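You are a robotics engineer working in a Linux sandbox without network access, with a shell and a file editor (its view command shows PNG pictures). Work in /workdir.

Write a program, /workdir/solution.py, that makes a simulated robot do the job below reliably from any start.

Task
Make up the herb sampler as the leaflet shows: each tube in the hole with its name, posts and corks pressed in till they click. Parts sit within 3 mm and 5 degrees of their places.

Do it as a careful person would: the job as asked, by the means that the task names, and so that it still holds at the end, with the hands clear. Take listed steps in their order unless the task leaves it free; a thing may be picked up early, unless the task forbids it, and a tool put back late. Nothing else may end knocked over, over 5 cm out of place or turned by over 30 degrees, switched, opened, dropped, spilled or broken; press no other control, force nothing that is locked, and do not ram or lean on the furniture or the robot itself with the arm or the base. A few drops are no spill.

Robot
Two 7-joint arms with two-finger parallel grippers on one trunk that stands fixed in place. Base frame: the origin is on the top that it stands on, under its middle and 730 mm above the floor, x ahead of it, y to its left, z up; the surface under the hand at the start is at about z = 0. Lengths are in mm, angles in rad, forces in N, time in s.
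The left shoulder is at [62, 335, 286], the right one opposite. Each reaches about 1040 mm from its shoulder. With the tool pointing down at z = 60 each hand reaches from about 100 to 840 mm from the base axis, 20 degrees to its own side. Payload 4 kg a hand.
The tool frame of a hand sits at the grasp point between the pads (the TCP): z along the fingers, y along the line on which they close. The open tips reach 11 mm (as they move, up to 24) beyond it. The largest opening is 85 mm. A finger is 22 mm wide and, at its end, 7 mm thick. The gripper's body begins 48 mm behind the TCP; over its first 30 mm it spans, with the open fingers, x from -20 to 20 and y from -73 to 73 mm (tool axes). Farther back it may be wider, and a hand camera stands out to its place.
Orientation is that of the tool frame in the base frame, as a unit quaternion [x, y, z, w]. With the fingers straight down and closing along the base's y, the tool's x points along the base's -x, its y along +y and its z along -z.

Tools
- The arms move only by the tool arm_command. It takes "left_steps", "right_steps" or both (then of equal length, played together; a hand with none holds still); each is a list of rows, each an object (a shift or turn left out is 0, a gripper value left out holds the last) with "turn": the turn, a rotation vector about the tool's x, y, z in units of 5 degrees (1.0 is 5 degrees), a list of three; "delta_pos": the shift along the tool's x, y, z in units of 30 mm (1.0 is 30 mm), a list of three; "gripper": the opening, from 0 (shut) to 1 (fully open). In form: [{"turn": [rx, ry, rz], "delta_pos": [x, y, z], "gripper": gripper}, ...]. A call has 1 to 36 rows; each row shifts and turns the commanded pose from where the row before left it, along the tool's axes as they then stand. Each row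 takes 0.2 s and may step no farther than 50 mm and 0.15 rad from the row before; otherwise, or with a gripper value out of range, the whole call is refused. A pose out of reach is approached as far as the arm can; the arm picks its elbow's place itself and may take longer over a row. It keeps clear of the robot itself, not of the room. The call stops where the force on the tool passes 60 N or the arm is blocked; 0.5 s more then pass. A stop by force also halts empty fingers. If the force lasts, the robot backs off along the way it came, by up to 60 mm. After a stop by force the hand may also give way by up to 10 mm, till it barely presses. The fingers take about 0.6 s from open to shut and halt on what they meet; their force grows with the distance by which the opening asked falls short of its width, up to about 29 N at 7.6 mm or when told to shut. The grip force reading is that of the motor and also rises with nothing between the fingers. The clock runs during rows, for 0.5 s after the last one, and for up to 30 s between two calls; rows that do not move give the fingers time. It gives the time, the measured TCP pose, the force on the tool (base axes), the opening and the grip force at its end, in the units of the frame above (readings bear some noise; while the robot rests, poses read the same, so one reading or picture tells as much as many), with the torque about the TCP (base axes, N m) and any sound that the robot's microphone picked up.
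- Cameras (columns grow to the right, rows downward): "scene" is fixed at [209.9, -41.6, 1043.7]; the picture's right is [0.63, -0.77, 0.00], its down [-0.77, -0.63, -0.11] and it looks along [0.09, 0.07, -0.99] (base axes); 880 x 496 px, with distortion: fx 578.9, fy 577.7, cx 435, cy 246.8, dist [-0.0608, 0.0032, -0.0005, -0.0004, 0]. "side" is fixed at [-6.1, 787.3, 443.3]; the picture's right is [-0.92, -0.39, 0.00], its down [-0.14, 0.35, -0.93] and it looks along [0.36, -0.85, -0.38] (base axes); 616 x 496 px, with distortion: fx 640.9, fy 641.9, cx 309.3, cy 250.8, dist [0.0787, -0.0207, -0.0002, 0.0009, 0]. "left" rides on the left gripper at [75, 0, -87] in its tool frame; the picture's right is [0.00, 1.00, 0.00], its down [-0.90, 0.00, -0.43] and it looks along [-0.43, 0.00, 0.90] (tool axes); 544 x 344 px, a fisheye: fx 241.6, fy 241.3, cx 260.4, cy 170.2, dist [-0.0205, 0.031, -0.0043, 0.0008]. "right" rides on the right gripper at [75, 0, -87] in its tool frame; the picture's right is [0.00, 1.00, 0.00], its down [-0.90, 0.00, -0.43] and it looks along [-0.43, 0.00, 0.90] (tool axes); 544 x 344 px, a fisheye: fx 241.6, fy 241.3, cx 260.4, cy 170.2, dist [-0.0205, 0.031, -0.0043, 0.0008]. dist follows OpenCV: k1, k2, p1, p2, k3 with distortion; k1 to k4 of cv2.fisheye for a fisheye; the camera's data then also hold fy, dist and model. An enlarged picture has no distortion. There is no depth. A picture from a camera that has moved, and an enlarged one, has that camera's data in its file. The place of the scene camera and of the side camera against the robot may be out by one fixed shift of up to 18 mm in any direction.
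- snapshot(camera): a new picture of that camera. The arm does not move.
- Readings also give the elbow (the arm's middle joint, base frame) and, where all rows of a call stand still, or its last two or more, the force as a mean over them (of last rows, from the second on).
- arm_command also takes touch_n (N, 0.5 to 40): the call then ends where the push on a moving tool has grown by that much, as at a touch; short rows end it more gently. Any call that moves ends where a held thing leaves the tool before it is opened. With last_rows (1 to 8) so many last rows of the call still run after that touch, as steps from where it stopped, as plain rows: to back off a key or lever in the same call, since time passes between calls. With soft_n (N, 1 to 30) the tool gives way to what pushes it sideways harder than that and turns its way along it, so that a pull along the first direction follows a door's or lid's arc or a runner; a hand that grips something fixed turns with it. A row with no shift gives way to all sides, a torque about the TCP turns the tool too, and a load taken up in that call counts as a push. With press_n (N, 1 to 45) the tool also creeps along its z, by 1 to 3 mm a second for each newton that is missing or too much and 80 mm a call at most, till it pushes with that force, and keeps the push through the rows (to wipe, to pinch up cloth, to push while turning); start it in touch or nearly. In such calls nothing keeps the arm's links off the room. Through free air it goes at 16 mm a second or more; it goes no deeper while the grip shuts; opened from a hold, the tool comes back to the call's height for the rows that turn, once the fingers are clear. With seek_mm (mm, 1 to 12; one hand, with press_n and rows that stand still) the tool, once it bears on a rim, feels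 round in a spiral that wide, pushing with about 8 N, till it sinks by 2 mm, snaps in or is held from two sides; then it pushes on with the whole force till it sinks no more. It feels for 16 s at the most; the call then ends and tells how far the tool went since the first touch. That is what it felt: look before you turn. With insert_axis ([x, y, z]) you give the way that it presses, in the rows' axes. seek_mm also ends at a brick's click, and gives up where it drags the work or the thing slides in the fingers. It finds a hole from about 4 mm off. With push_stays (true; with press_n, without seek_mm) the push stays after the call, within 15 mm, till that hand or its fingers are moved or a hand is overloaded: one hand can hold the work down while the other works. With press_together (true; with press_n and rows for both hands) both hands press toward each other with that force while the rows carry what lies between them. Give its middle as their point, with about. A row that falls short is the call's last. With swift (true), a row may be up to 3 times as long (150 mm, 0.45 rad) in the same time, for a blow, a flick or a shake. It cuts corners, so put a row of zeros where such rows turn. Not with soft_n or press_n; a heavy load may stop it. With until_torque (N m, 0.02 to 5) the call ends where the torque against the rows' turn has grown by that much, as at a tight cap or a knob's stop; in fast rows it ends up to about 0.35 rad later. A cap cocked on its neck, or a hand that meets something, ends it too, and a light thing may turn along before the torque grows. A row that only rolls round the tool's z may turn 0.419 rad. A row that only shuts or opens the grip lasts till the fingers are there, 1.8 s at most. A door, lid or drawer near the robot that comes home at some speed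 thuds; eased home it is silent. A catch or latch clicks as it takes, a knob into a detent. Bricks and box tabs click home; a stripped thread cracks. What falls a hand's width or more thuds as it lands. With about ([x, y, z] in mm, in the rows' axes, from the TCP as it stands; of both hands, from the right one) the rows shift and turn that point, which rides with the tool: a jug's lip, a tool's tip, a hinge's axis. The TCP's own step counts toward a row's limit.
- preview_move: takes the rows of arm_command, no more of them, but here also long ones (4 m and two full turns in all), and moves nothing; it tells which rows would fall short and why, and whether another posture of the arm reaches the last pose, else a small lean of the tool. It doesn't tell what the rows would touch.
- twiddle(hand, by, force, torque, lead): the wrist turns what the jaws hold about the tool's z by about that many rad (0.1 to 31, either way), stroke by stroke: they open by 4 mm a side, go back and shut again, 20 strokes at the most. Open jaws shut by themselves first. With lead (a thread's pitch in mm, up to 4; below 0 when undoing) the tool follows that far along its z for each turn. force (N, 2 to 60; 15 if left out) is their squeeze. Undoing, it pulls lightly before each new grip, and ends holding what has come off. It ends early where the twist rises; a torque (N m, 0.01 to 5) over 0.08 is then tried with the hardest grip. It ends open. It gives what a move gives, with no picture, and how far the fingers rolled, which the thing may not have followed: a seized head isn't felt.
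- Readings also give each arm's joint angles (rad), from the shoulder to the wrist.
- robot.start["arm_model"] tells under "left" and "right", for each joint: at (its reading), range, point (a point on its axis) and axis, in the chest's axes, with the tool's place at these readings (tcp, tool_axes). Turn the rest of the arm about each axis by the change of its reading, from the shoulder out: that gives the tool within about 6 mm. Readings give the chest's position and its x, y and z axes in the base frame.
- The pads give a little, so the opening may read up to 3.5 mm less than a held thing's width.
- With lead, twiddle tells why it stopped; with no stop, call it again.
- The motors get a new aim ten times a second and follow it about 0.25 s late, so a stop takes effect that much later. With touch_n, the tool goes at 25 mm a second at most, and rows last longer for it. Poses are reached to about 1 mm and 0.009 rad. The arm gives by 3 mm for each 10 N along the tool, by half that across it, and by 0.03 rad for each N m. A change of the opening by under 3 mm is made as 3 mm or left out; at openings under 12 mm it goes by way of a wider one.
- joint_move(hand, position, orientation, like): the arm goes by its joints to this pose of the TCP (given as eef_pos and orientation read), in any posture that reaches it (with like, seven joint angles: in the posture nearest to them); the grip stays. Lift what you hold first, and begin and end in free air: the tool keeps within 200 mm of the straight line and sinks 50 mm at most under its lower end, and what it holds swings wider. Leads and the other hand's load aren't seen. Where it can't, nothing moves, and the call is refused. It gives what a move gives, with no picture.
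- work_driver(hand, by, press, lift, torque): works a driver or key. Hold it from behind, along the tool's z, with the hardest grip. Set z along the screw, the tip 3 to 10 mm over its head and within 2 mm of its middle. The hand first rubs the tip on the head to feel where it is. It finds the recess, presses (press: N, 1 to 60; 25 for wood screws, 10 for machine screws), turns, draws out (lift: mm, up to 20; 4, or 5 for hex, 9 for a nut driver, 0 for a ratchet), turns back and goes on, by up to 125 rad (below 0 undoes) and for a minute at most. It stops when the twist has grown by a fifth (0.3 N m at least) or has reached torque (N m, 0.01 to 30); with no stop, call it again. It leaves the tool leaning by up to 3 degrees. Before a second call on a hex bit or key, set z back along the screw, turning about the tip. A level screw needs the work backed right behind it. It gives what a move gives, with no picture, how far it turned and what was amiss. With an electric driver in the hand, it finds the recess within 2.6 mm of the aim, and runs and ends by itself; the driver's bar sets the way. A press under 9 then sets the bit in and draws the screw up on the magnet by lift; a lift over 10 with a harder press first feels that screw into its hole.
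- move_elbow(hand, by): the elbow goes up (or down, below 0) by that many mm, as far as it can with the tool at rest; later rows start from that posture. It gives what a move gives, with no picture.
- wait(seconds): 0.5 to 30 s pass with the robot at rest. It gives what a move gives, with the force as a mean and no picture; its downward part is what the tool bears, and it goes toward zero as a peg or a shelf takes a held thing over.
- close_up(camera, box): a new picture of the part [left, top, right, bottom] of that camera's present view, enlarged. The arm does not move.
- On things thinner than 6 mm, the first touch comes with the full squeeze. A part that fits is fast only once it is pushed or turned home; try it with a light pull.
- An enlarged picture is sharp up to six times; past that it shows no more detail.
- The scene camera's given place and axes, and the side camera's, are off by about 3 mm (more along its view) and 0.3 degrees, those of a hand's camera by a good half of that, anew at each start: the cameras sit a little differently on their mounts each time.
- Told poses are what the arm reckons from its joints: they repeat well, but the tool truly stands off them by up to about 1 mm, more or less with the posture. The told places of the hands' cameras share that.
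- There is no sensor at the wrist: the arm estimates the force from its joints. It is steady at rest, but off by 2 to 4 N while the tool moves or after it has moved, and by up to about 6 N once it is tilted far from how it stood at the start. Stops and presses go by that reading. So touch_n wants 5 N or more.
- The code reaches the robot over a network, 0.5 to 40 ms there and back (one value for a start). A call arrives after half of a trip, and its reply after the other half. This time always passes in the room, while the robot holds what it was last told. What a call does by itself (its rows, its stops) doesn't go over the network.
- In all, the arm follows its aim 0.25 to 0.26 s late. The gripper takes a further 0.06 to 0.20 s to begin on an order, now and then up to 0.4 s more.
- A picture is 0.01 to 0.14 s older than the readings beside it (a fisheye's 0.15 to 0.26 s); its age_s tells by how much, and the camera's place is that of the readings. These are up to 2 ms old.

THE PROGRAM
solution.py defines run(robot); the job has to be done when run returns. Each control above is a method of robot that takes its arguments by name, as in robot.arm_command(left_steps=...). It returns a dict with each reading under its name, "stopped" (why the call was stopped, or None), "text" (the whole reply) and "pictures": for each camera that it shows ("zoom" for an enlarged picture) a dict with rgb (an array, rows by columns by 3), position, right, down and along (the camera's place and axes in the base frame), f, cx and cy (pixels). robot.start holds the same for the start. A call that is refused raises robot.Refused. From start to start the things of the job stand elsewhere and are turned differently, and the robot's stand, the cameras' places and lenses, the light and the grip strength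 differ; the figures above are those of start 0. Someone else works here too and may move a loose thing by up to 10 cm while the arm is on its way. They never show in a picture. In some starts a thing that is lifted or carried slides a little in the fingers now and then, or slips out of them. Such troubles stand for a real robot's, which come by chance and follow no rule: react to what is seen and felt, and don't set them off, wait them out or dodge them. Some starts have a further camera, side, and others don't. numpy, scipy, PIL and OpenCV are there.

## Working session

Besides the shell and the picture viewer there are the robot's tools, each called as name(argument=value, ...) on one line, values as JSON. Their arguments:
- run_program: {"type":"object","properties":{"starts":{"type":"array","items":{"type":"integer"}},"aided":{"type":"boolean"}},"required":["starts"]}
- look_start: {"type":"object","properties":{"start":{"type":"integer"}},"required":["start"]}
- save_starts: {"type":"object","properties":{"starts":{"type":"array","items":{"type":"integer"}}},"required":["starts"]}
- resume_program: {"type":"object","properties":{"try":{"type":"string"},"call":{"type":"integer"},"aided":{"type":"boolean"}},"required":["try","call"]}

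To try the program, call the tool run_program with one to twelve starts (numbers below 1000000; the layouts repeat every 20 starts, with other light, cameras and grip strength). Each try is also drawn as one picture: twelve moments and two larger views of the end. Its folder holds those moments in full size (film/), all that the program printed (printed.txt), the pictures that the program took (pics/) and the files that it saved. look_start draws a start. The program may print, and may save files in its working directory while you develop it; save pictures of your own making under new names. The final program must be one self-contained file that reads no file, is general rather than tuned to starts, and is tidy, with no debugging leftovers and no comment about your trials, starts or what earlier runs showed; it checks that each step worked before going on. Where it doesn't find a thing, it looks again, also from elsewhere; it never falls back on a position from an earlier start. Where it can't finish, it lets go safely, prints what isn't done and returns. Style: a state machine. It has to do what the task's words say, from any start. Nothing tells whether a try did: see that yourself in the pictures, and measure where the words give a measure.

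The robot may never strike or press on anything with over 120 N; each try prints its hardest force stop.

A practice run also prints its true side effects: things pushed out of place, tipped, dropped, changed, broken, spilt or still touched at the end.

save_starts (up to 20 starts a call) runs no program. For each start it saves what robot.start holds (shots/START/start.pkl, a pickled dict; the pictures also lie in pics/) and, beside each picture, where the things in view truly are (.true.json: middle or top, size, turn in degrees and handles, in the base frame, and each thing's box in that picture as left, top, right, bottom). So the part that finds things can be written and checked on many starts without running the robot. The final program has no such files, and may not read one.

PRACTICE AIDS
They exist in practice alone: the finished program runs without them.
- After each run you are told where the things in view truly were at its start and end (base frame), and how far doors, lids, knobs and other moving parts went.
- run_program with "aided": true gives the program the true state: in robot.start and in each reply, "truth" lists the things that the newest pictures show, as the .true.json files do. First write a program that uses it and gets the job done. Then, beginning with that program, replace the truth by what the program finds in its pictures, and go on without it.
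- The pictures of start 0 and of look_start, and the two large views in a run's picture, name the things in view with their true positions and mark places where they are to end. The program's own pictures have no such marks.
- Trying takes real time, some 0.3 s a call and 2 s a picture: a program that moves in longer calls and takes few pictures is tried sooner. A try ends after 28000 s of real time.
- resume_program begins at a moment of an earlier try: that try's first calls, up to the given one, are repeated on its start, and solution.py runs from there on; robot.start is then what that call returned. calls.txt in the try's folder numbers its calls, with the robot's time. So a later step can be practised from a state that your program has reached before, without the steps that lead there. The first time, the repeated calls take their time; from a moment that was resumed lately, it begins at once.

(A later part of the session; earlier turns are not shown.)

```bash
cd /workdir; cat src/c_arm.py
```

```text
# ---------------------------------------------------------------- arms

FULL_OPENING = 85.0
ROW_SHIFT, ROW_TURN, MOST_ROWS = 45.0, 0.14, 36
HIGH_UP, LINK_RADIUS, ELBOW_RADIUS = 330.0, 80.0, 72.0


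class Dropped(Trouble):
    """The held part has left the fingers."""

    def __init__(self, thing):
        super().__init__(f'a {thing.shape.name} slipped out of the fingers')
        self.thing = thing


def tool_axes(yaw, tilt=0.0):
    """The tool with its camera toward the heading yaw + 180 and its wrist leaning toward yaw."""
    return leaning(yaw, tilt) @ np.diag([-1.0, 1.0, -1.0])


def tool_angles(R):
    yaw = azimuth(R[:, 1]) - 90
    return yaw, np.degrees(np.arctan2(-R[:, 2] @ heading(yaw), -R[2, 2]))


def fingertip(opening):
    """How far the fingertips reach beyond the TCP."""
    return np.sqrt(57.15 ** 2 - (opening / 2 - 5.9) ** 2) - 32.85


def hand_balls(opening):
    """Fingers, body, camera and wrist as balls (x, y, z, radius) in the tool's axes."""
    y, tip = opening / 2, fingertip(opening)
    side = [(x, y + 3.5, tip - back, 3.5) for x in (-8.5, 0, 8.5) for back in (2.5, 9, 16, 23, 30)]
    for sign in (-1, 1):
        side += [(11 * sign, y + 8, tip - 45, 9), (5 * sign, y + 23, tip - 52, 11),
                 (11 * sign, y / 2 + 10, tip / 2 - 61, 9)]
    side += [(0, y / 2 + 42, tip / 2 - 64, 15), (0, 55, -80, 17), (0, 20, -72, 24),
             (48, 24, -175, 33)]
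    middle = [(81, 0, -100, 27), (55, 0, -125, 20)] + [(0, 0, -z, 48) for z in range(112, 320, 33)]
    return np.vstack([side, np.array(side) * [1, -1, 1, 1], middle])


def carried(balls, places, axes):
    """The balls for each of many tool poses."""
    centres = places[:, None] + balls[:, :3] @ axes.transpose(0, 2, 1)
    return np.dstack([centres, np.tile(balls[:, 3], (len(places), 1))])


def stacked(poses):
    return np.array([pose.p for pose in poses]), np.array([pose.R for pose in poses])


def in_steps(poses, step=ROW_SHIFT):
    """The way on from the first pose through the others, in steps that one row can take."""
    path = []
    for here, there in zip(poses, poses[1:]):
        turn, shift = rotation_vector(there.R @ here.R.T), there.p - here.p
        count = max(1, int(np.ceil(max(norm(shift) / step, norm(turn) / ROW_TURN))))
        path += [here.moved(k / count * shift, k / count * turn) for k in range(1, count + 1)]
    return path


def plumb_line(start, end):
    """The poses after one pose on the way up or down to another."""
    count = int(np.ceil((norm(end.p - start.p) - 1) / 40))
    return [Pose(p, end.R) for p in np.linspace(start.p, end.p, count + 1)[1:]]


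class Chain:
    """The joints of one arm."""
    UPPER, FORE, WRIST = 420.8, 314.4, 309.5

    def __init__(self, model, chest):
        self.model, self.chest, self.limits = model, chest, np.array(model['range'])
        points, axes, tool = self.forward(np.zeros(7))
        self.signs = np.sign(axes[:, 1:].sum(1))
        self.shoulder = np.r_[points[0, :2], points[1, 2]]
        self.stretched = tool.R

    def forward(self, joints):
        """A point on each joint's axis, these axes, and the tool's pose."""
        model, moved, points, axes = self.model, Pose(self.chest), [], []
        for angle, point, axis in zip(joints - model['at'], model['point'], model['axis']):
            points.append(moved.world(point))
            axes.append(moved.R @ axis)
            moved = moved @ Pose(point, rotation(angle * unit(axis))) @ Pose(-np.array(point))
        tool = moved @ Pose(model['tcp'], np.array(model['tool_axes']).T)
        return np.array(points), np.array(axes), tool

    def elbows_along(self, joints, poses):
        """Where the elbow goes while the joints follow tool poses with the least motion."""
        points, axes, tool = self.forward(joints)
        elbows = []
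        for pose in poses:
            slopes = np.c_[np.cross(axes, tool.p - points), axes].T
            gap = np.r_[pose.p - tool.p, rotation_vector(pose.R @ tool.R.T)]
            joints = joints + np.linalg.pinv(slopes) @ gap
            points, axes, tool = self.forward(joints)
            elbows.append(points[3])
        return np.array(elbows)

    def postures(self, places, axes):
        """For each tool pose the joint angles with the elbow at its highest, and that elbow."""
        wrists = places - self.WRIST * axes[:, :, 2]
        span, chord = norm(wrists - self.shoulder)[:, None], unit(wrists - self.shoulder)
        hinge = unit(np.cross(UP, chord))
        along = np.clip((span ** 2 + self.UPPER ** 2 - self.FORE ** 2) / (2 * span * self.UPPER),
                        -1, 1)
        upper = along * chord + np.sqrt(1 - along ** 2) * np.cross(chord, hinge)
        elbows = self.shoulder + self.UPPER * upper
        fore = unit(wrists - elbows)
        first, second = (np.stack([np.cross(hinge, z), hinge, z], -1) for z in (upper, fore))
        shoulder = self.euler(first, (upper * chord)[:, :2].sum(1))
        bend = np.arccos(np.clip((upper * fore).sum(1), -1, 1))
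        wrist = self.euler(second.swapaxes(1, 2) @ axes @ self.stretched.T, 1)
        return np.c_[shoulder, bend, wrist] * self.signs, elbows

    @staticmethod
    def euler(M, sense):
        """Turns about z, y and z again that make up M, the middle one of the given sense."""
        sign = np.where(sense < 0, -1, 1)
        return np.stack([np.arctan2(sign * M[..., 1, 2], sign * M[..., 0, 2]),
                         sign * np.arccos(np.clip(M[..., 2, 2], -1, 1)),
                         np.arctan2(sign * M[..., 2, 1], -sign * M[..., 2, 0])], -1)

    def leeway(self, joints):
        """How far postures are from the joints' ends and from the arm's dead points."""
        ends = np.minimum(joints - self.limits[:, 0], self.limits[:, 1] - joints).min(1)
        return np.min([ends, abs(joints[:, 3]) - 0.4, abs(joints[:, 5]) - 0.2], axis=0)

    def link_balls(self, elbows, places, axes):
        """The upper arm and the forearm as balls, for each of many tool poses."""
        share, wrists = np.linspace(0, 1, 5)[:, None, None], places - self.WRIST * axes[:, :, 2]
        centres = np.vstack([elbows + 0.6 * share[1:] * (self.shoulder - elbows),
                             elbows + share * (wrists - elbows)]).swapaxes(0, 1)
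        return np.dstack([centres, np.full(centres.shape[:2], LINK_RADIUS)])


class Room:
    """Where everything is, and what the arms have to keep clear of."""
    FAR_WALL, RIGHT_WALL = 410.0, 680.0     # from the board's middle
    MAST = np.array([(-0.19 * z, 0, z, 35 if z < 750 else 90) for z in range(50, 850, 90)])

    def __init__(self):
        self.things, self.arms, self.board, self.base = [], [], None, None
        self.clicked = False

    def all(self, shape):
        return [thing for thing in self.things if thing.shape is shape]

    def rivals(self, shape):
        """The things in whose place a part of a shape can't be."""
        return [thing for thing in self.things if (shape, thing.shape) != (TUBE, CUP)]

    def rack(self):
        return [self.base] + [thing for thing in self.things if thing.seat is not None]

    def move_rack(self, pose):
        level = Pose([*pose.p[:2], self.base.pose.p[2]], leaning(azimuth(pose.R[:, 0])))
        for thing in self.rack()[1:]:
            thing.pose = level @ self.base.pose.inverse() @ thing.pose
        self.base.pose = level

    def seat(self, shape, number):
        """Where a part is to end."""
        x, z = SEATS[shape][number]
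        return self.base.pose @ Pose([x, 0, z])

    def free_seats(self, shape, but=None):
        taken = {thing.seat for thing in self.all(shape) if thing is not but}
        numbers = [number for number in range(len(SEATS[shape])) if number not in taken]
        if shape is CORK:
            return [tube.seat for tube in self.all(TUBE) if tube.done and tube.seat in numbers]
        return numbers

    def inside(self, points):
        """How far points lie within the board's edges, seen from above."""
        return (BOARD.half - abs(self.board.pose.local(points)))[..., :2].min(-1)

    def clearance(self, balls, skip=()):
        """The least gap between each set of balls and the loose things, 40 mm at most."""
        centres, radii = balls[..., :3], balls[..., 3]
        gaps = np.full(radii.shape, 40.0)
        for thing in self.things:
            if thing not in skip:
                near = norm(centres - thing.pose.p) - radii < thing.shape.size + 40
                gaps[near] = np.minimum(gaps[near], thing.distance(centres[near]) - radii[near])
        return gaps.min(-1)

    def fixed_clearance(self, balls, arm):
        """The same for the table, the board, the walls, the mast and the other arm."""
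        centres = balls[..., :3]
        gaps = centres[..., 2]
        if self.board:
            x, y, _ = np.moveaxis(self.board.pose.local(centres), -1, 0)
            gaps = np.min([gaps, self.board.distance(centres), x + self.RIGHT_WALL,
                           y + self.FAR_WALL], axis=0)
        for ball in np.vstack([self.MAST] + [a.bulk for a in self.arms if a is not arm]):
            gaps = np.minimum(gaps, norm(centres - ball[:3]) - ball[3])
        return (gaps - balls[..., 3]).min(-1)


class Arm:
    """One arm with its gripper and camera."""

    def __init__(self, robot, name, room):
        self.robot, self.name, self.room = robot, name, room
        self.chain = Chain(robot.start['arm_model'][name], robot.start['chest position'])
        self.load = None        # the held part, its pose in the tool's axes
        self.load_width = 0.0
        self.shunned = []       # tool poses that did not work
        self.read(robot.start)
        self.stay()
        self.lens = robot.start['pictures'][name]
        self.lens_pose = self.pose
        self.mount_error = Pose()
        self.rest = np.array([380, np.copysign(460, self.chain.shoulder[1]), 300])

    def read(self, reply):
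        def value(key):
            return np.array(reply[f'{self.name}_{key}'], float)
        self.pose = Pose(value('eef_pos'), Rotation.from_quat(value('orientation')).as_matrix())
        self.joints, self.elbow = value('joint angles'), value('elbow')
        self.opening = float(value('gripper_width'))
        self.room.clicked |= any(text.startswith('heard') and ('snap' in text or 'click' in text)
                                 for text in reply.get('text', '').splitlines())

    def balls(self, pose=None):
        return carried(hand_balls(self.opening), *stacked([pose or self.pose]))[0]

    def stay(self):
        """Note the room that the arm takes up while the other one works."""
        spine = self.pose.world([(0, 0, -z) for z in (30, 130, 220, Chain.WRIST)])
        self.bulk = np.vstack([np.c_[spine, [95, 115, 80, 70]],
                               self.chain.link_balls(self.elbow[None], *stacked([self.pose]))[0]])

    # -- moving

    def check(self, reply):
        """Take in the reply to a move; tells why the move was stopped, if it was."""
        self.read(reply)
        stopped = reply['stopped'] or ''
        if self.load and ('left the tool' in stopped or self.opening < self.load_width - 5):
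            lost, self.load = self.load, None
            raise Dropped(lost.at(self.pose @ lost.pose))
        if 'passed its limit' in stopped or 'blocked' in stopped:
            raise Trouble(f'the {self.name} arm ran into something')
        return stopped

    def command(self, rows, **options):
        return self.check(self.robot.arm_command(**{f'{self.name}_steps': rows}, **options))

    def rows(self, path):
        return [{'delta_pos': (here.local(there.p) / 30).tolist(),
                 'turn': (np.degrees(rotation_vector(here.R.T @ there.R)) / 5).tolist()}
                for here, there in zip([self.pose] + path, path)]

    def elbow_fits(self, elbows):
        return self.room.fixed_clearance(np.c_[elbows, [ELBOW_RADIUS] * len(elbows)][:, None],
                                         self) > 0

    def checked_rows(self, poses, step):
        """The rows through poses, unless they lead down and bring the elbow to a wall."""
        path = in_steps([self.pose, *poses], step)
        if path[-1].p[2] < self.pose.p[2] - 5 and not self.elbow_fits(
                self.chain.elbows_along(self.joints, path)).all():
            self.shunned.append(path[-1])
            raise Trouble(f'there is no room for the {self.name} elbow')
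        return self.rows(path)

    def move(self, *poses, opening=None):
        """Straight from pose to pose, through free air."""
        rows = self.checked_rows(poses, ROW_SHIFT)
        if opening is not None:
            rows[0]['gripper'] = opening / FULL_OPENING
        for first in range(0, len(rows), MOST_ROWS):
            stopped = self.command(rows[first:first + MOST_ROWS])
            if stopped:
                raise Trouble(f'the {self.name} arm stopped: {stopped}')
        if self.pose.apart(poses[-1])[0] > 3:
            self.command(self.rows(in_steps([self.pose, poses[-1]]))[:MOST_ROWS])

    def rise(self, height):
        self.move(self.pose.moved(height * UP))

    def feel(self, goal, force, step):
        """Slowly toward a pose; tells whether the tool met something on the way."""
        step = max(step, norm(goal.p - self.pose.p) / (MOST_ROWS - 1))
        return bool(self.command(self.checked_rows([goal], step), touch_n=force))

    def push(self, goal, force):
        """Down to a pose and on against what is there, till the push has grown to a force.
        Returns how far above the pose the tool ends."""
        self.feel(goal.moved(-(3 + 0.45 * force) * UP), force, 1.4)
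        return self.pose.p[2] - goal.p[2]

    def grip(self, opening):
        self.command([{'gripper': opening / FULL_OPENING}])

    def posture_at(self, pose):
        return self.chain.postures(*stacked([pose]))[0][0]

    def swing(self, goal):
        """To a pose by the joints, into the posture that the plans count on."""
        try:
            self.check(self.robot.joint_move(
                hand=self.name, position=goal.p.tolist(), like=self.posture_at(goal).tolist(),
                orientation=Rotation.from_matrix(goal.R).as_quat().tolist()))
        except self.robot.Refused:
            return False
        return True

    def follow(self, path, opening=None):
        """Along closely spaced poses. Left to itself the elbow drifts aside, so the arm stops
        to raise it again. Tells whether it got to the end."""
        while path:
            places, axes = stacked([self.pose] + path)
            tops = self.chain.postures(places, axes)[1]
            if norm(tops[0] - self.elbow) > 50:
                by = tops[0, 2] - self.elbow[2] + 40
                self.check(self.robot.move_elbow(hand=self.name, by=by))
            elbows = self.chain.elbows_along(self.joints, path)
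            fits = self.elbow_fits(elbows)
            if not fits[0]:
                return False
            count = max(1, np.argmin(np.r_[fits & (norm(elbows - tops[1:]) < 100), False]))
            self.move(*path[:count], opening=opening)
            if not self.is_at(path[count - 1], 4):
                return False
            path = path[count:]
        return True

    def glide(self, goal, opening):
        """Up or down, level over whatever is in the way, and down; tells whether it got there."""
        for across in itertools.islice(self.paths(goal, max(opening or 0, self.opening)), 4):
            if self.can_follow(across + [goal]):
                if (self.follow(plumb_line(self.pose, across[0])) and
                        self.follow(across[1:], opening)):
                    self.follow(plumb_line(across[-1], goal))
                break
        return self.is_at(goal)

    def travel(self, goal, opening=None):
        if not (self.glide(goal, opening) or self.detour(goal) and self.glide(goal, opening)):
            self.shunned.append(goal)
            raise Trouble(f'the {self.name} arm did not get to {goal.p.round()}')

    def park(self):
        """Out of the way of the other arm and of the scene camera."""
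        self.untwist()
        if norm(self.pose.p - self.rest) > 40:
            self.travel(self.pick_yaw(self.rest))
            self.untwist()
        self.stay()

    def untwist(self):
        """Past a dead point the arm can come into a mirrored posture: swing it back."""
        if abs(self.posture_at(self.pose) - self.joints).max() > 1.8:
            self.detour(self.pick_yaw(self.rest))

    def is_at(self, goal, slack=1):
        gap, angle = self.pose.apart(goal)
        return gap < 5 * slack and angle < 3 * slack

    def can_follow(self, path):
        rows = self.rows(in_steps([self.pose] + path))
        try:
            reply = self.robot.preview_move(**{f'{self.name}_steps': rows[:MOST_ROWS]})
        except self.robot.Refused:
            return False
        return 'would fall short' not in reply['text']

    def detour(self, goal):
        """High up, then by the joints to above the goal; tells whether it got there."""
        start, above = (Pose([*pose.p[:2], max(pose.p[2], HIGH_UP)], pose.R)
                        for pose in (self.pose, goal))
        self.move(start)
        if self.swing(above):
            return True
        self.move(Pose(start.p, tool_axes(tool_angles(start.R)[0])))
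        upright = Pose(above.p, tool_axes(tool_angles(goal.R)[0]))
        return self.swing(upright) or self.swing(self.pick_yaw(self.rest)) and self.swing(upright)

    # -- planning

    def paths(self, goal, opening):
        """Clear level ways to above a pose, those that dip below the hand last."""
        (yaw, tilt), (end_yaw, end_tilt) = tool_angles(self.pose.R), tool_angles(goal.R)
        short = wrap(end_yaw - yaw)
        level = max(self.pose.p[2], goal.p[2])
        heights = np.r_[level:max(level, HIGH_UP) + 1:25, level - 40:goal.p[2]:-40]
        for height, (turn, upright) in itertools.product(
                heights, ((short, False), (short, True), (short - np.copysign(360, short), True))):
            first = np.r_[self.pose.p[:2], height, yaw, tilt]
            last = np.r_[goal.p[:2], height, yaw + turn, end_tilt]
            stops = [first] + [np.r_[end[:4], 0] for end in (first, last) if upright] + [last]
            steps = [first]
            for a, b in zip(stops, stops[1:]):
                count = 1 + int(max(norm(b[:3] - a[:3]) / 42, norm(b[3:] - a[3:]) / 7.5))
                steps += list(np.linspace(a, b, count + 1)[1:])
            across = [Pose(step[:3], tool_axes(*step[3:])) for step in steps]
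            if self.is_clear(across, goal, opening):
                yield across

    def is_clear(self, across, goal, opening):
        up, down = plumb_line(self.pose, across[0]), plumb_line(across[-1], goal)
        between = [Pose((a.p + b.p) / 2, a.R) for a, b in zip(across, across[1:])]
        places, axes = stacked(up + across + down)
        joints, elbows = self.chain.postures(places, axes)
        joints[:, 6] = np.unwrap(np.r_[self.joints[6], joints[:, 6]])[1:]
        leeway, lean = self.chain.leeway(joints), joints[:, 1] * self.chain.signs[1]
        if (leeway.min() < min(leeway[0] - 0.02, 0.03) or leeway[-1] < 0 or
                lean.min() < min(lean[len(up)], lean[-1], 0) - 0.25):
            return False
        hand = hand_balls(opening)
        links = self.chain.link_balls(elbows, places, axes)
        balls = np.hstack([carried(hand, places, axes), links])
        if min(self.room.clearance(balls).min(), self.room.fixed_clearance(balls, self).min()) < 0:
            return False
        balls = carried(np.vstack([hand, self.load.balls()]) if self.load else hand,
                        *stacked(across + between))
        return min(self.room.clearance(balls).min(),
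                   self.room.fixed_clearance(balls, self).min()) > 14

    def costs(self, poses, opening, skip=(), back=None, lowest=0, least_gap=1.5):
        """How awkward each tool pose is, infinite where it can't be taken. The hand comes in
        along its fingers from a distance back, or else from above."""
        places, axes = stacked(poses)
        entries = places + (50 * UP if back is None else -back * axes[:, :, 2])
        stages = places, entries, entries * [1, 1, 0] + self.rest * UP
        joints, elbows = zip(*(self.chain.postures(stage, axes) for stage in stages))
        leeway = np.minimum(*map(self.chain.leeway, joints[:2]))
        ok = (leeway > 0.1) & (np.ptp([posture[:, 6] for posture in joints], axis=0) < 2)
        costs = np.full(len(poses), np.inf)
        if ok.any():
            links = np.hstack([self.chain.link_balls(elbow, stage, axes)[ok]
                               for elbow, stage in zip(elbows, stages)])
            *hand, overhead = (carried(hand_balls(opening), stage[ok], axes[ok])
                               for stage in (0.6 * places + 0.4 * entries, *stages))
            gap = self.room.clearance(np.hstack(hand + [links]), skip)
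            berth = self.room.fixed_clearance(np.hstack([links, overhead]), self)
            free = (gap > least_gap) & (berth > 20)
            free &= self.room.fixed_clearance(np.hstack(hand), self) > lowest
            costs[ok] = np.where(free, 3 * ramp(1 - gap / 12) + 10 * ramp(1 - berth / 90), np.inf)
        for pose in self.shunned:
            costs += 10 * (norm(places - pose.p) < 120) * (axes[:, :, 2] @ pose.axis > 0.93)
        across = -np.sign(self.rest[1]) * (places[:, 1] - 0.6 * Chain.WRIST * axes[:, 1, 2])
        backward = np.maximum(0.25 - joints[0][:, 1] * self.chain.signs[1], 0)
        return costs + 15 * ramp(0.5 - leeway) + 1.2 * ramp(across / 100) + 4 * backward

    def effort(self, poses):
        """How far the joints have to go to each pose."""
        return norm(self.chain.postures(*stacked(poses))[0] - self.joints)

    def pick_yaw(self, place):
        """The handiest upright tool pose at a place."""
        poses = [Pose(place, tool_axes(yaw)) for yaw in range(0, 360, 15)]
        return poses[np.argmin(self.costs(poses, self.opening) + 0.2 * self.effort(poses))]

    # -- looking

    def look(self, things=(), margin=10.0):
        """An enlarged picture of things and of margin mm around them, or else the whole view."""
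        self.read(self.robot.wait(seconds=0.5))
        lens = View(self.lens, self.pose @ self.lens_pose.inverse())
        if len(things):
            points = np.vstack([thing.outline(lens.pose.p, 5)[0] for thing in things])
            picture = enlarged(self.robot, self.name, lens, points, margin)
        else:
            picture = self.robot.snapshot(camera=self.name)['pictures'][self.name]
        balls = self.balls()
        return View(picture, self.pose @ self.mount_error @ self.pose.inverse(),
                    balls[norm(balls[:, :3] - lens.pose.p) > 45])
```

```bash
cd /workdir; cat src/d_survey.py src/e_plan.py
```

```text
# ---------------------------------------------------------------- finding things

WORK_AREA = np.array([[90.0, -620.0], [620.0, 560.0]])
OVERVIEW_PIXEL = 0.5


def resting(shape, pitch, yaws=(0,), ground=BOARD_TOP):
    """A thing at x = y = 0 as it rests on the board, in several headings."""
    return [Thing(shape, Pose((ground + shape.height(pitch)) * UP, leaning(yaw, pitch)),
                  top_known=shape is not POST) for yaw in yaws]


TEMPLATES = {
    BASE: [resting(BASE, 0, np.arange(-180, 0, 2.5))],
    RAIL: [resting(RAIL, 0, np.arange(-180, 0, 2.5))],
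    TUBE: [resting(TUBE, 0)],
    POST: [resting(POST, 90, np.arange(-180, 0, 7.5))],
    CORK: [resting(CORK, 0), resting(CORK, 180), resting(CORK, 90, range(0, 360, 15)),
           resting(CORK, 68, range(0, 360, 15))]}
FALLEN_TUBES = [resting(TUBE, 90, range(0, 360, 6))] + [
    resting(TUBE, pitch, range(0, 360, step), 22)
    for pitch, step in ((14, 30), (30, 15), (48, 10), (70, 8), (110, 8))]


def overview(robot, lens):
    """Close-ups of the scene camera's view, joined into one picture that looks straight down."""
    (low, high), eye = WORK_AREA, lens.pose.p
    size = ((high - low) / OVERVIEW_PIXEL).astype(int)
    whole = View({'rgb': np.zeros((size[1], size[0], 3), np.uint8), 'position': eye, 'right': X,
                  'down': -Y, 'along': -UP, 'f': eye[2] / OVERVIEW_PIXEL,
                  'cx': (eye[0] - low[0]) / OVERVIEW_PIXEL,
                  'cy': (high[1] - eye[1]) / OVERVIEW_PIXEL})
    corners = np.array(list(itertools.product(*WORK_AREA.T, [0])))
    grid = np.array(list(itertools.product(*np.linspace(low, high, 80).T, [0])))
    grid, tile = grid[lens.covers(grid)], lens.size / 4
    for cell in np.unique(lens.project(grid) // tile, axis=0):
        box = np.clip([cell * tile - [4, 3], (cell + 1) * tile + [4, 3]], 0, lens.size)
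        part = View(robot.close_up(camera='scene', box=box.astype(int).ravel().tolist())
                    ['pictures']['zoom'])
        shared = grid[part.covers(grid)]
        gain = np.median((lens.colours(shared) + 1) / (part.colours(shared) + 1))
        warp = cv2.getPerspectiveTransform(*(view.project(corners).astype(np.float32)
                                             for view in (part, whole)))
        cv2.warpPerspective(cv2.convertScaleAbs(part.rgb, alpha=gain), warp, tuple(size),
                            whole.rgb, borderMode=cv2.BORDER_TRANSPARENT)
    return whole.picture


def tints(colours):
    """Colours without their brightness."""
    logs = np.log(colours + 4)
    return logs - logs.mean(-1, keepdims=True)


def hue(colours):
    r, g, b = np.median(colours, axis=0)
    return np.degrees(np.arctan2(np.sqrt(3) * (g - b), 2 * r - g - b))


class Palette:
    """How one camera sees the wood of the base and the labels of its holes."""

    def __init__(self, view, base):
        def patch(x, y):
            return view.colours(base.pose.world([(x + i, y + j, BASE.top)
                                                 for i in (-8, -4, 0, 4, 8) for j in (-2, 0, 2)]))
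        self.wood = tints(np.median([patch(x, -LABEL_ROW) for x in TUBE_HOLES], axis=(0, 1)))
        self.labels = np.array([hue(patch(x, LABEL_ROW)) for x in TUBE_HOLES])

    def shows_herbs(self, view, tube):
        """Whether a fallen tube is seen from its side, and what is in it has another hue than
        wood, or a much fuller one."""
        colours = tints(view.colours(tube.pose.world(TUBE.CORE)))
        fullness = colours @ self.wood / (self.wood @ self.wood)
        herbal = (fullness > 1.3) | (norm(colours - np.outer(fullness, self.wood)) > 0.1)
        return herbal.mean() > 0.5 and not tube.is_end_on(view.pose.p)

    def judged(self, view, thing):
        """A tube with the colour of its band, or a part with a lower score if it isn't of wood."""
        if thing.shape is TUBE:
            eye = thing.pose.local(view.pose.p)
            off = wrap(hue(view.colours(thing.pose.world(TUBE.colour_spots(eye)))) - self.labels)
            side_on = min(norm(unit(eye)[:2]) / 0.3, 1) ** 4    # from above the band hardly shows
            return replace(thing, hues=side_on * np.minimum(abs(off), 40) ** 2)
        if isinstance(thing.shape, Plate):
            return thing
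        rim = thing.outline(view.pose.p, 3)[0]
        off = norm(tints(view.colours(0.7 * rim + 0.3 * thing.pose.p)) - self.wood)
        return replace(thing, score=thing.score - max(np.percentile(off, 75) - 0.2, 0))


def explained(view, thing, others):
    """Whether a thing would lie in one of the others or behind it."""
    sight = thing.pose.p + np.outer(np.arange(0, 300, 1.5), unit(view.pose.p - thing.pose.p))
    *centres, radii = thing.balls().T
    return any(other.distance(sight).min() < 0 or
               (other.distance(np.transpose(centres)) < radii - 6).any()
               for other in others if norm(other.pose.p - sight).min() < other.shape.size + 60)


def candidates(view, room, templates, area, cell, count, plausible=None):
    """Things like the templates that may rest on the board or the table in an area."""
    found = []
    for group in templates:
        hits = filter(plausible, search(view, group, *area, cell, 0.3, 40 * count))
        found += [settled(view, room, guess, 1.3 * cell) for hit in itertools.islice(hits, count)
                  for guess in grounded(view, room, hit, hit.pose.p[2] - BOARD_TOP)]
    return found


def grounded(view, room, thing, height):
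    """A thing moved along the line of sight to a height over the board or the table beside it."""
    ray = thing.pose.p - view.pose.p
    high, low = (thing.at(thing.pose.moved((ground + height - thing.pose.p[2]) * ray / ray[2]))
                 for ground in (BOARD_TOP, 0))
    return [high] * bool(room.inside(high.pose.p) > -3) + [low] * bool(room.inside(low.pose.p) < -5)


def settled(view, room, thing, slack):
    """Fit a resting thing that may be off by about slack mm. A tube that has fallen lies flat,
    or else leans on something at any slant and height."""
    ways = freedoms([slack * X, slack * Y, 0.4 * UP], [min(4, 120 / thing.shape.size) * UP])
    if not thing.is_fallen:
        return fit([view], thing, ways, 2.2 * slack)
    slants = freedoms([X, Y, 3 * unit(thing.pose.p - view.pose.p)], 1.5 * thing.pose.R.T[:2])
    for size, reach in ((1, 3.5), (0.5, 1.1)):
        thing = fit([view], thing, size * slack * slants, reach * slack)
    level = thing.at(Pose(thing.pose.p, leaning(azimuth(thing.pose.axis), 90)))
    return best_of([replace(thing, score=thing.score - 0.04)] + [
        fit([view], flat, ways, 2.2 * slack) for flat in grounded(view, room, level, TUBE.radius)])


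def best_of(things):
    return max(things, key=lambda thing: thing.score, default=None)


def sure_of(thing, least, name):
    if not thing or thing.score < least:
        raise Trouble(f'the {name} is not in sight')
    return thing


def same_way_up(pose, earlier):
    """Both ends of a post look alike: keep the one that was its top."""
    return pose if pose.axis @ earlier.axis > 0 else pose @ Pose(R=leaning(0, 180))


def steadied(believed, seen, grip, eye):
    """A held part's pose without what a picture tells poorly: slight turns, and a change of
    depth that would mean that it has moved sideways in the fingers rather than down."""
    turn = rotation_vector(seen.R @ believed.R.T)
    turn *= turn @ turn / (turn @ turn + np.radians(1) ** 2)
    shift, sight = seen.world(believed.local(grip)) - grip, unit(grip - eye)
    weighted = sight * [32, 32, 1]
    shift -= sight * np.clip(weighted @ shift / (weighted @ sight + 1), -2.5, 2.5)
    return Pose(grip + shift, rotation(turn)) @ Pose(-grip) @ believed


def around(point, reach):
    return point[:2] + [[-reach], [reach]]


def board_seen(view, board):
    """The board where a camera that may be out of place makes it out, in height too."""
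    for reach in (24, 8, 3):
        ways = freedoms(reach * np.diag([0.4, 0.4, 0.7]), [max(0.3, reach / 24) * UP])
        board = fit([view], board, ways, reach)
    return board


def find_board(view):
    templates = [Thing(BOARD, Pose(BOARD.top * UP, leaning(yaw))) for yaw in range(50, 131, 2)]
    hits = search(view, templates, *around(WORK_AREA.mean(0), 300), 4, 0.3, 3)
    return best_of(board_seen(view, hit) for hit in hits)


def find_leaflet(view, board):
    """The leaflet, which stands leaning back behind the board."""
    templates = [Thing(LEAFLET, Pose(132 * UP, leaning(yaw, -62) @ leaning(90)))
                 for yaw in range(-16, 17, 2)]
    hits = search(view, templates, *(board.pose.p[:2] + [[170, -260], [350, 260]]), 5, 0.1, 12)
    return best_of(fit([view], hit.at(hit.pose.moved(back * X)), freedoms([6 * X, 6 * Y], [2 * UP]),
                       14) for hit in hits for back in (-14, 0, 14, 28))


def balls_of(things):
    return np.vstack([NO_BALLS] + [thing.balls() for thing in things])


def rack_seen(view, room, reach, others=(), change=Pose()):
    """The base as a picture shows it and the rail on it, if the rack stands about where it did
    before a change. Other things may hide a part of it."""
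    parts = [thing.at(change @ thing.pose) for thing in room.rack()]
    ways = freedoms([0.5 * reach * X, 0.5 * reach * Y, 0.4 * UP], [0.2 * reach * UP])
    plates = [part for part in parts if part.shape in (BASE, RAIL)]
    fits = [fit([view], plate, ways, reach,
                balls_of([part for part in parts[1:] if part is not plate] + list(others)))
            for plate in plates]
    scores = np.array([seen.score for seen in fits])
    weights = (scores >= min(scores.max(), 0.5)) * (scores + 0.01)
    offsets = [(*(seen.pose.p - plate.pose.p)[:2], wrap(azimuth(seen.pose.R[:, 0]) -
                                                        azimuth(plate.pose.R[:, 0])))
               for seen, plate in zip(fits, plates)]
    x, y, turn = np.average(offsets, axis=0, weights=weights)
    return Thing(BASE, parts[0].pose.moved([x, y, 0], np.radians(turn) * UP), scores.max())


def find_rack(view, room, reach):
    """The base, wherever within reach mm the rack now stands."""
    top = ([rail for rail in room.all(RAIL) if rail.done] + [room.base])[0].pose
    shape = BASE if top is room.base.pose else RAIL
    templates = [Thing(shape, top.moved(-top.p * [1, 1, 0], np.radians(turn) * UP))
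                 for turn in np.arange(-reach / 3, reach / 3, 2.5)]
    changes = [hit.pose @ top.inverse()
               for hit in search(view, templates, *around(top.p, reach), 2.5, 0.25, 4)]
    return best_of(rack_seen(view, room, 5, change=change) for change in [Pose()] + changes)


# ---------------------------------------------------------------- planning grasps

@dataclass
class Handling:
    """How a kind of part is gripped and put in."""
    width: float        # between the pads
    depth: float        # how far the fingertips go past the point that is gripped
    points: tuple       # the points along the part that may be gripped, the best first
    most_tilt: float    # of the tool, when it puts the part into its seat
    pitches: tuple      # how it may be put down on the way: upright or lying
    sink: float         # how far it goes into its seat
    slack: float        # how far short of its seat it may stop and still be in
    push: float         # N, on the way in
    outlook: tuple      # how far above and beside its seat it waits while the camera aims


HANDLING = {POST: Handling(18, 8, (6, 14, -4, -14), 56, (90, -90), 11, 4, 10, (75, 0)),
            RAIL: Handling(42, 4, (0, 21, -21, 42, -42), 20, (), 11, 2.8, 8, (40, 75)),
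            TUBE: Handling(25, 12, (38, 47), 56, (0, 90, -90), 71.5, 4, 8, (95, 0)),
            CORK: Handling(28, 6, (5.3,), 20, (0, 90, -90), 12.5, 6, 8, (45, 0))}
TILTS = (0, 15, -15, 30, -30, 38, -38, 45, -45, 52)
WIDE_GAP = 14.0
# Ways to find room for the fingers: how much wider than the part they open, how high their tips
# stay over the ground (the last clears a ring or the board's edge), their least gap, the cost.
FINGER_ROOM = ((WIDE_GAP, 2, 1.5, 0), (7, 2, 1.5, 2), (WIDE_GAP, 10.7, 0, 4))
HOVER = 60.0
DETOUR_COST = {None: 0, 0: 7, 90: 14, -90: 14}


@dataclass
class Grasp:
    cost: float
    arm: Arm
    thing: Thing
    tool: Pose
    load: Thing
    opening: float

    def back(self, distance):
        return self.tool @ Pose(-distance * UP)


@dataclass
class Placing:
    cost: float
    target: Pose
    seat: int


def grip_on(thing, yaw, tilt, along, lift=2.0):
    """The tool pose that grips a thing at a point along it, and the thing as it is then held."""
    shape, handling, axes = thing.shape, HANDLING[thing.shape], tool_axes(yaw, tilt)
    pitch = np.degrees(np.arctan2(thing.pose.axis @ heading(yaw), thing.pose.axis[2]))
    part = Pose(thing.pose.p, leaning(yaw, pitch if thing.top_known else pitch % 180))
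    depth = 0.5 if shape is POST and abs(pitch) > 135 else handling.depth   # to lay it down flat
    tips = part.world(along * (X if shape is RAIL else UP)) + depth * axes[:, 2]
    ground = part.p[2] - shape.height(pitch)
    tips[2] = max(tips[2], ground + lift + 11 * abs(np.sin(np.radians(tilt))))
    tool = Pose(tips - fingertip(handling.width) * axes[:, 2], axes)
    return tool, replace(thing, pose=tool.inverse() @ part, former=thing.former + (thing.pose,))


def tilt_cost(tilt):
    return 0.6 * (tilt / 45) ** 2 + 1.0 * (tilt < -20)


class Planner:
    """Chooses grasps, and the places where they bring a part."""

    def __init__(self, room):
        self.room = room

    def best_grasp(self, things):
        """The grasp that brings one of the things into its seat, or nearer to that."""
        options = [(grasp.cost + DETOUR_COST[pitch], pitch, grasp)
                   for arm, thing in itertools.product(self.room.arms, things)
                   for grasp in self.grasps(arm, thing)
                   for pitch in self.ends(grasp.load, thing)]
        best, found = None, 0
        for cost, pitch, grasp in sorted(options, key=lambda option: option[0]):
            if found == 8 or best and cost >= best.cost:
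                break
            placing = self.placing(grasp.arm, grasp.load, pitch, grasp.thing)
            if placing:
                found += 1
                if not best or cost + placing.cost < best.cost:
                    best = replace(grasp, cost=cost + placing.cost)
        return best

    def clearing(self, things):
        """The grasp that takes away the nearest cork that may be in the way of the things."""
        gaps = {cork: min(thing.distance(cork.pose.p) for thing in things)
                for cork in self.room.all(CORK) if cork.seat is None and cork not in things}
        grasps = (self.best_grasp([cork]) for cork in sorted(gaps, key=gaps.get) if gaps[cork] < 70)
        return next(filter(None, grasps), None)

    def best_placing(self, arm, aside):
        """Where to bring the part that an arm holds; aside rules out its seats."""
        for pitch in self.ends(arm.load):
            placing = not (aside and pitch is None) and self.placing(arm, arm.load, pitch)
            if placing:
                return placing
        return None

    def grasps(self, arm, thing):
        """For each way of holding a thing, the handiest grasp that is clear."""
        handling = HANDLING[thing.shape]
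        lengthwise = thing.pose.R[:, 0] if thing.shape is RAIL else thing.pose.axis
        sides = ([range(0, 360, 15)] if abs(lengthwise[2]) > 0.97 else
                 [[azimuth(lengthwise)], [azimuth(lengthwise) + 180]])
        ways = itertools.product(sides, (0,) if thing.shape is RAIL else TILTS,
                                 enumerate(handling.points))
        for yaws, tilt, (rank, along) in ways:
            guess = 0 if thing.top_known else 3 * (heading(yaws[0]) @ thing.pose.axis < 0)
            for gap, lift, least_gap, extra in FINGER_ROOM[:2 if tilt else 3]:
                tools, loads = zip(*(grip_on(thing, yaw, tilt, along, lift) for yaw in yaws))
                costs = arm.costs(tools, handling.width + gap, [thing], HOVER, 0, least_gap)
                costs += extra + guess + 0.3 * rank + tilt_cost(tilt) + 0.15 * arm.effort(tools)
                k = np.argmin(costs)
                if np.isfinite(costs[k]):
                    yield Grasp(costs[k], arm, thing, tools[k], loads[k], handling.width + gap)
                    break

    def ends(self, load, thing=None):
        """How a held part can be put down: in a seat (None), or elsewhere at some pitch."""
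        handling = HANDLING[load.shape]

        def tilt(pitch):
            return abs(tool_angles(leaning(0, pitch) @ load.pose.R.T)[1])
        seats = [None] if self.seats(load, thing) and tilt(0) < handling.most_tilt else []
        return seats + [pitch for pitch in handling.pitches if tilt(pitch) < 58]

    def seats(self, load, thing):
        return [number for number in self.room.free_seats(load.shape, thing)
                if load.shape is not TUBE or number == load.herb]

    def placing(self, arm, load, pitch, thing=None):
        """The handiest way to put a load into a seat, or down elsewhere at a pitch."""
        shape, opening = load.shape, HANDLING[load.shape].width + WIDE_GAP
        if pitch is None:
            options = [Placing(0, self.room.seat(shape, number) @ Pose(R=leaning(yaw)), number)
                       for number in self.seats(load, thing)
                       for yaw in range(0, 360, 180 if shape is RAIL else 15)]
            onward = 0
        else:
            options, onward = self.spare_places(load, pitch, thing)
        if not options:
            return None
        tools = [option.target @ load.pose.inverse() for option in options]
        costs = (arm.costs(tools, opening, [thing], lowest=-3) + onward +
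                 tilt_cost(tool_angles(tools[0].R)[1]) + 0.1 * arm.effort(tools))
        k = np.argmin(costs)
        return replace(options[k], cost=costs[k]) if np.isfinite(costs[k]) else None

    def spare_places(self, load, pitch, thing):
        """Ways to put a part down, and how handy it is to take it up from there. To put it
        down as it has lain before would get it nowhere."""
        shape, handling = load.shape, HANDLING[load.shape]
        options = [Placing(cost, Pose(spot + shape.height(pitch) * UP, leaning(yaw, pitch)), None)
                   for spot, cost in self.free_spots(shape, thing) for yaw in range(0, 360, 30)]
        costs = []
        for turn, tilt in ((0, 45), (180, -45)) if options and pitch else ():
            tools, loads = zip(*(grip_on(load.at(option.target), azimuth(option.target.axis) + turn,
                                         tilt, handling.points[0]) for option in options))
            for arm in self.room.arms:
                seating = self.placing(arm, loads[0], None, thing)
                costs.append(arm.costs(tools, handling.width + WIDE_GAP, [thing], HOVER) +
                             tilt_cost(tilt) + (min(seating.cost, 8) if seating else 8))
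        repeats = [sum(norm(pose.p - option.target.p) < 60 and
                       abs(pose.axis @ option.target.axis) > 0.7 for pose in load.former)
                   for option in options]
        return options, (np.min(costs or [0], axis=0).clip(0, 25) + 8 * np.array(repeats) +
                         [option.cost for option in options])

    def free_spots(self, shape, thing):
        """Places with room around them, and their costs: on the board and roomy is best."""
        room = self.room
        spots = room.board.pose.world(list(itertools.product(
            range(-460, 341, 10), range(-170, 121, 10), [0])))
        inside = room.inside(spots)
        spots[:, 2] = BOARD_TOP * (inside > 0)
        balls = np.c_[spots + 10 * UP, np.full(len(spots), shape.size)][:, None]
        gaps = np.minimum(room.clearance(balls, [thing]), abs(inside) - shape.size + 15)
        costs = 3 * ramp(1 - gaps / 40) + (inside < 0) + norm(spots - room.base.pose.p) / 400
        free, chosen = gaps > 12, []
        while free.any() and len(chosen) < 20:
            k = np.argmin(np.where(free, costs, np.inf))
            chosen.append((spots[k], costs[k]))
            free &= norm(spots - spots[k]) > 55
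        return chosen
```

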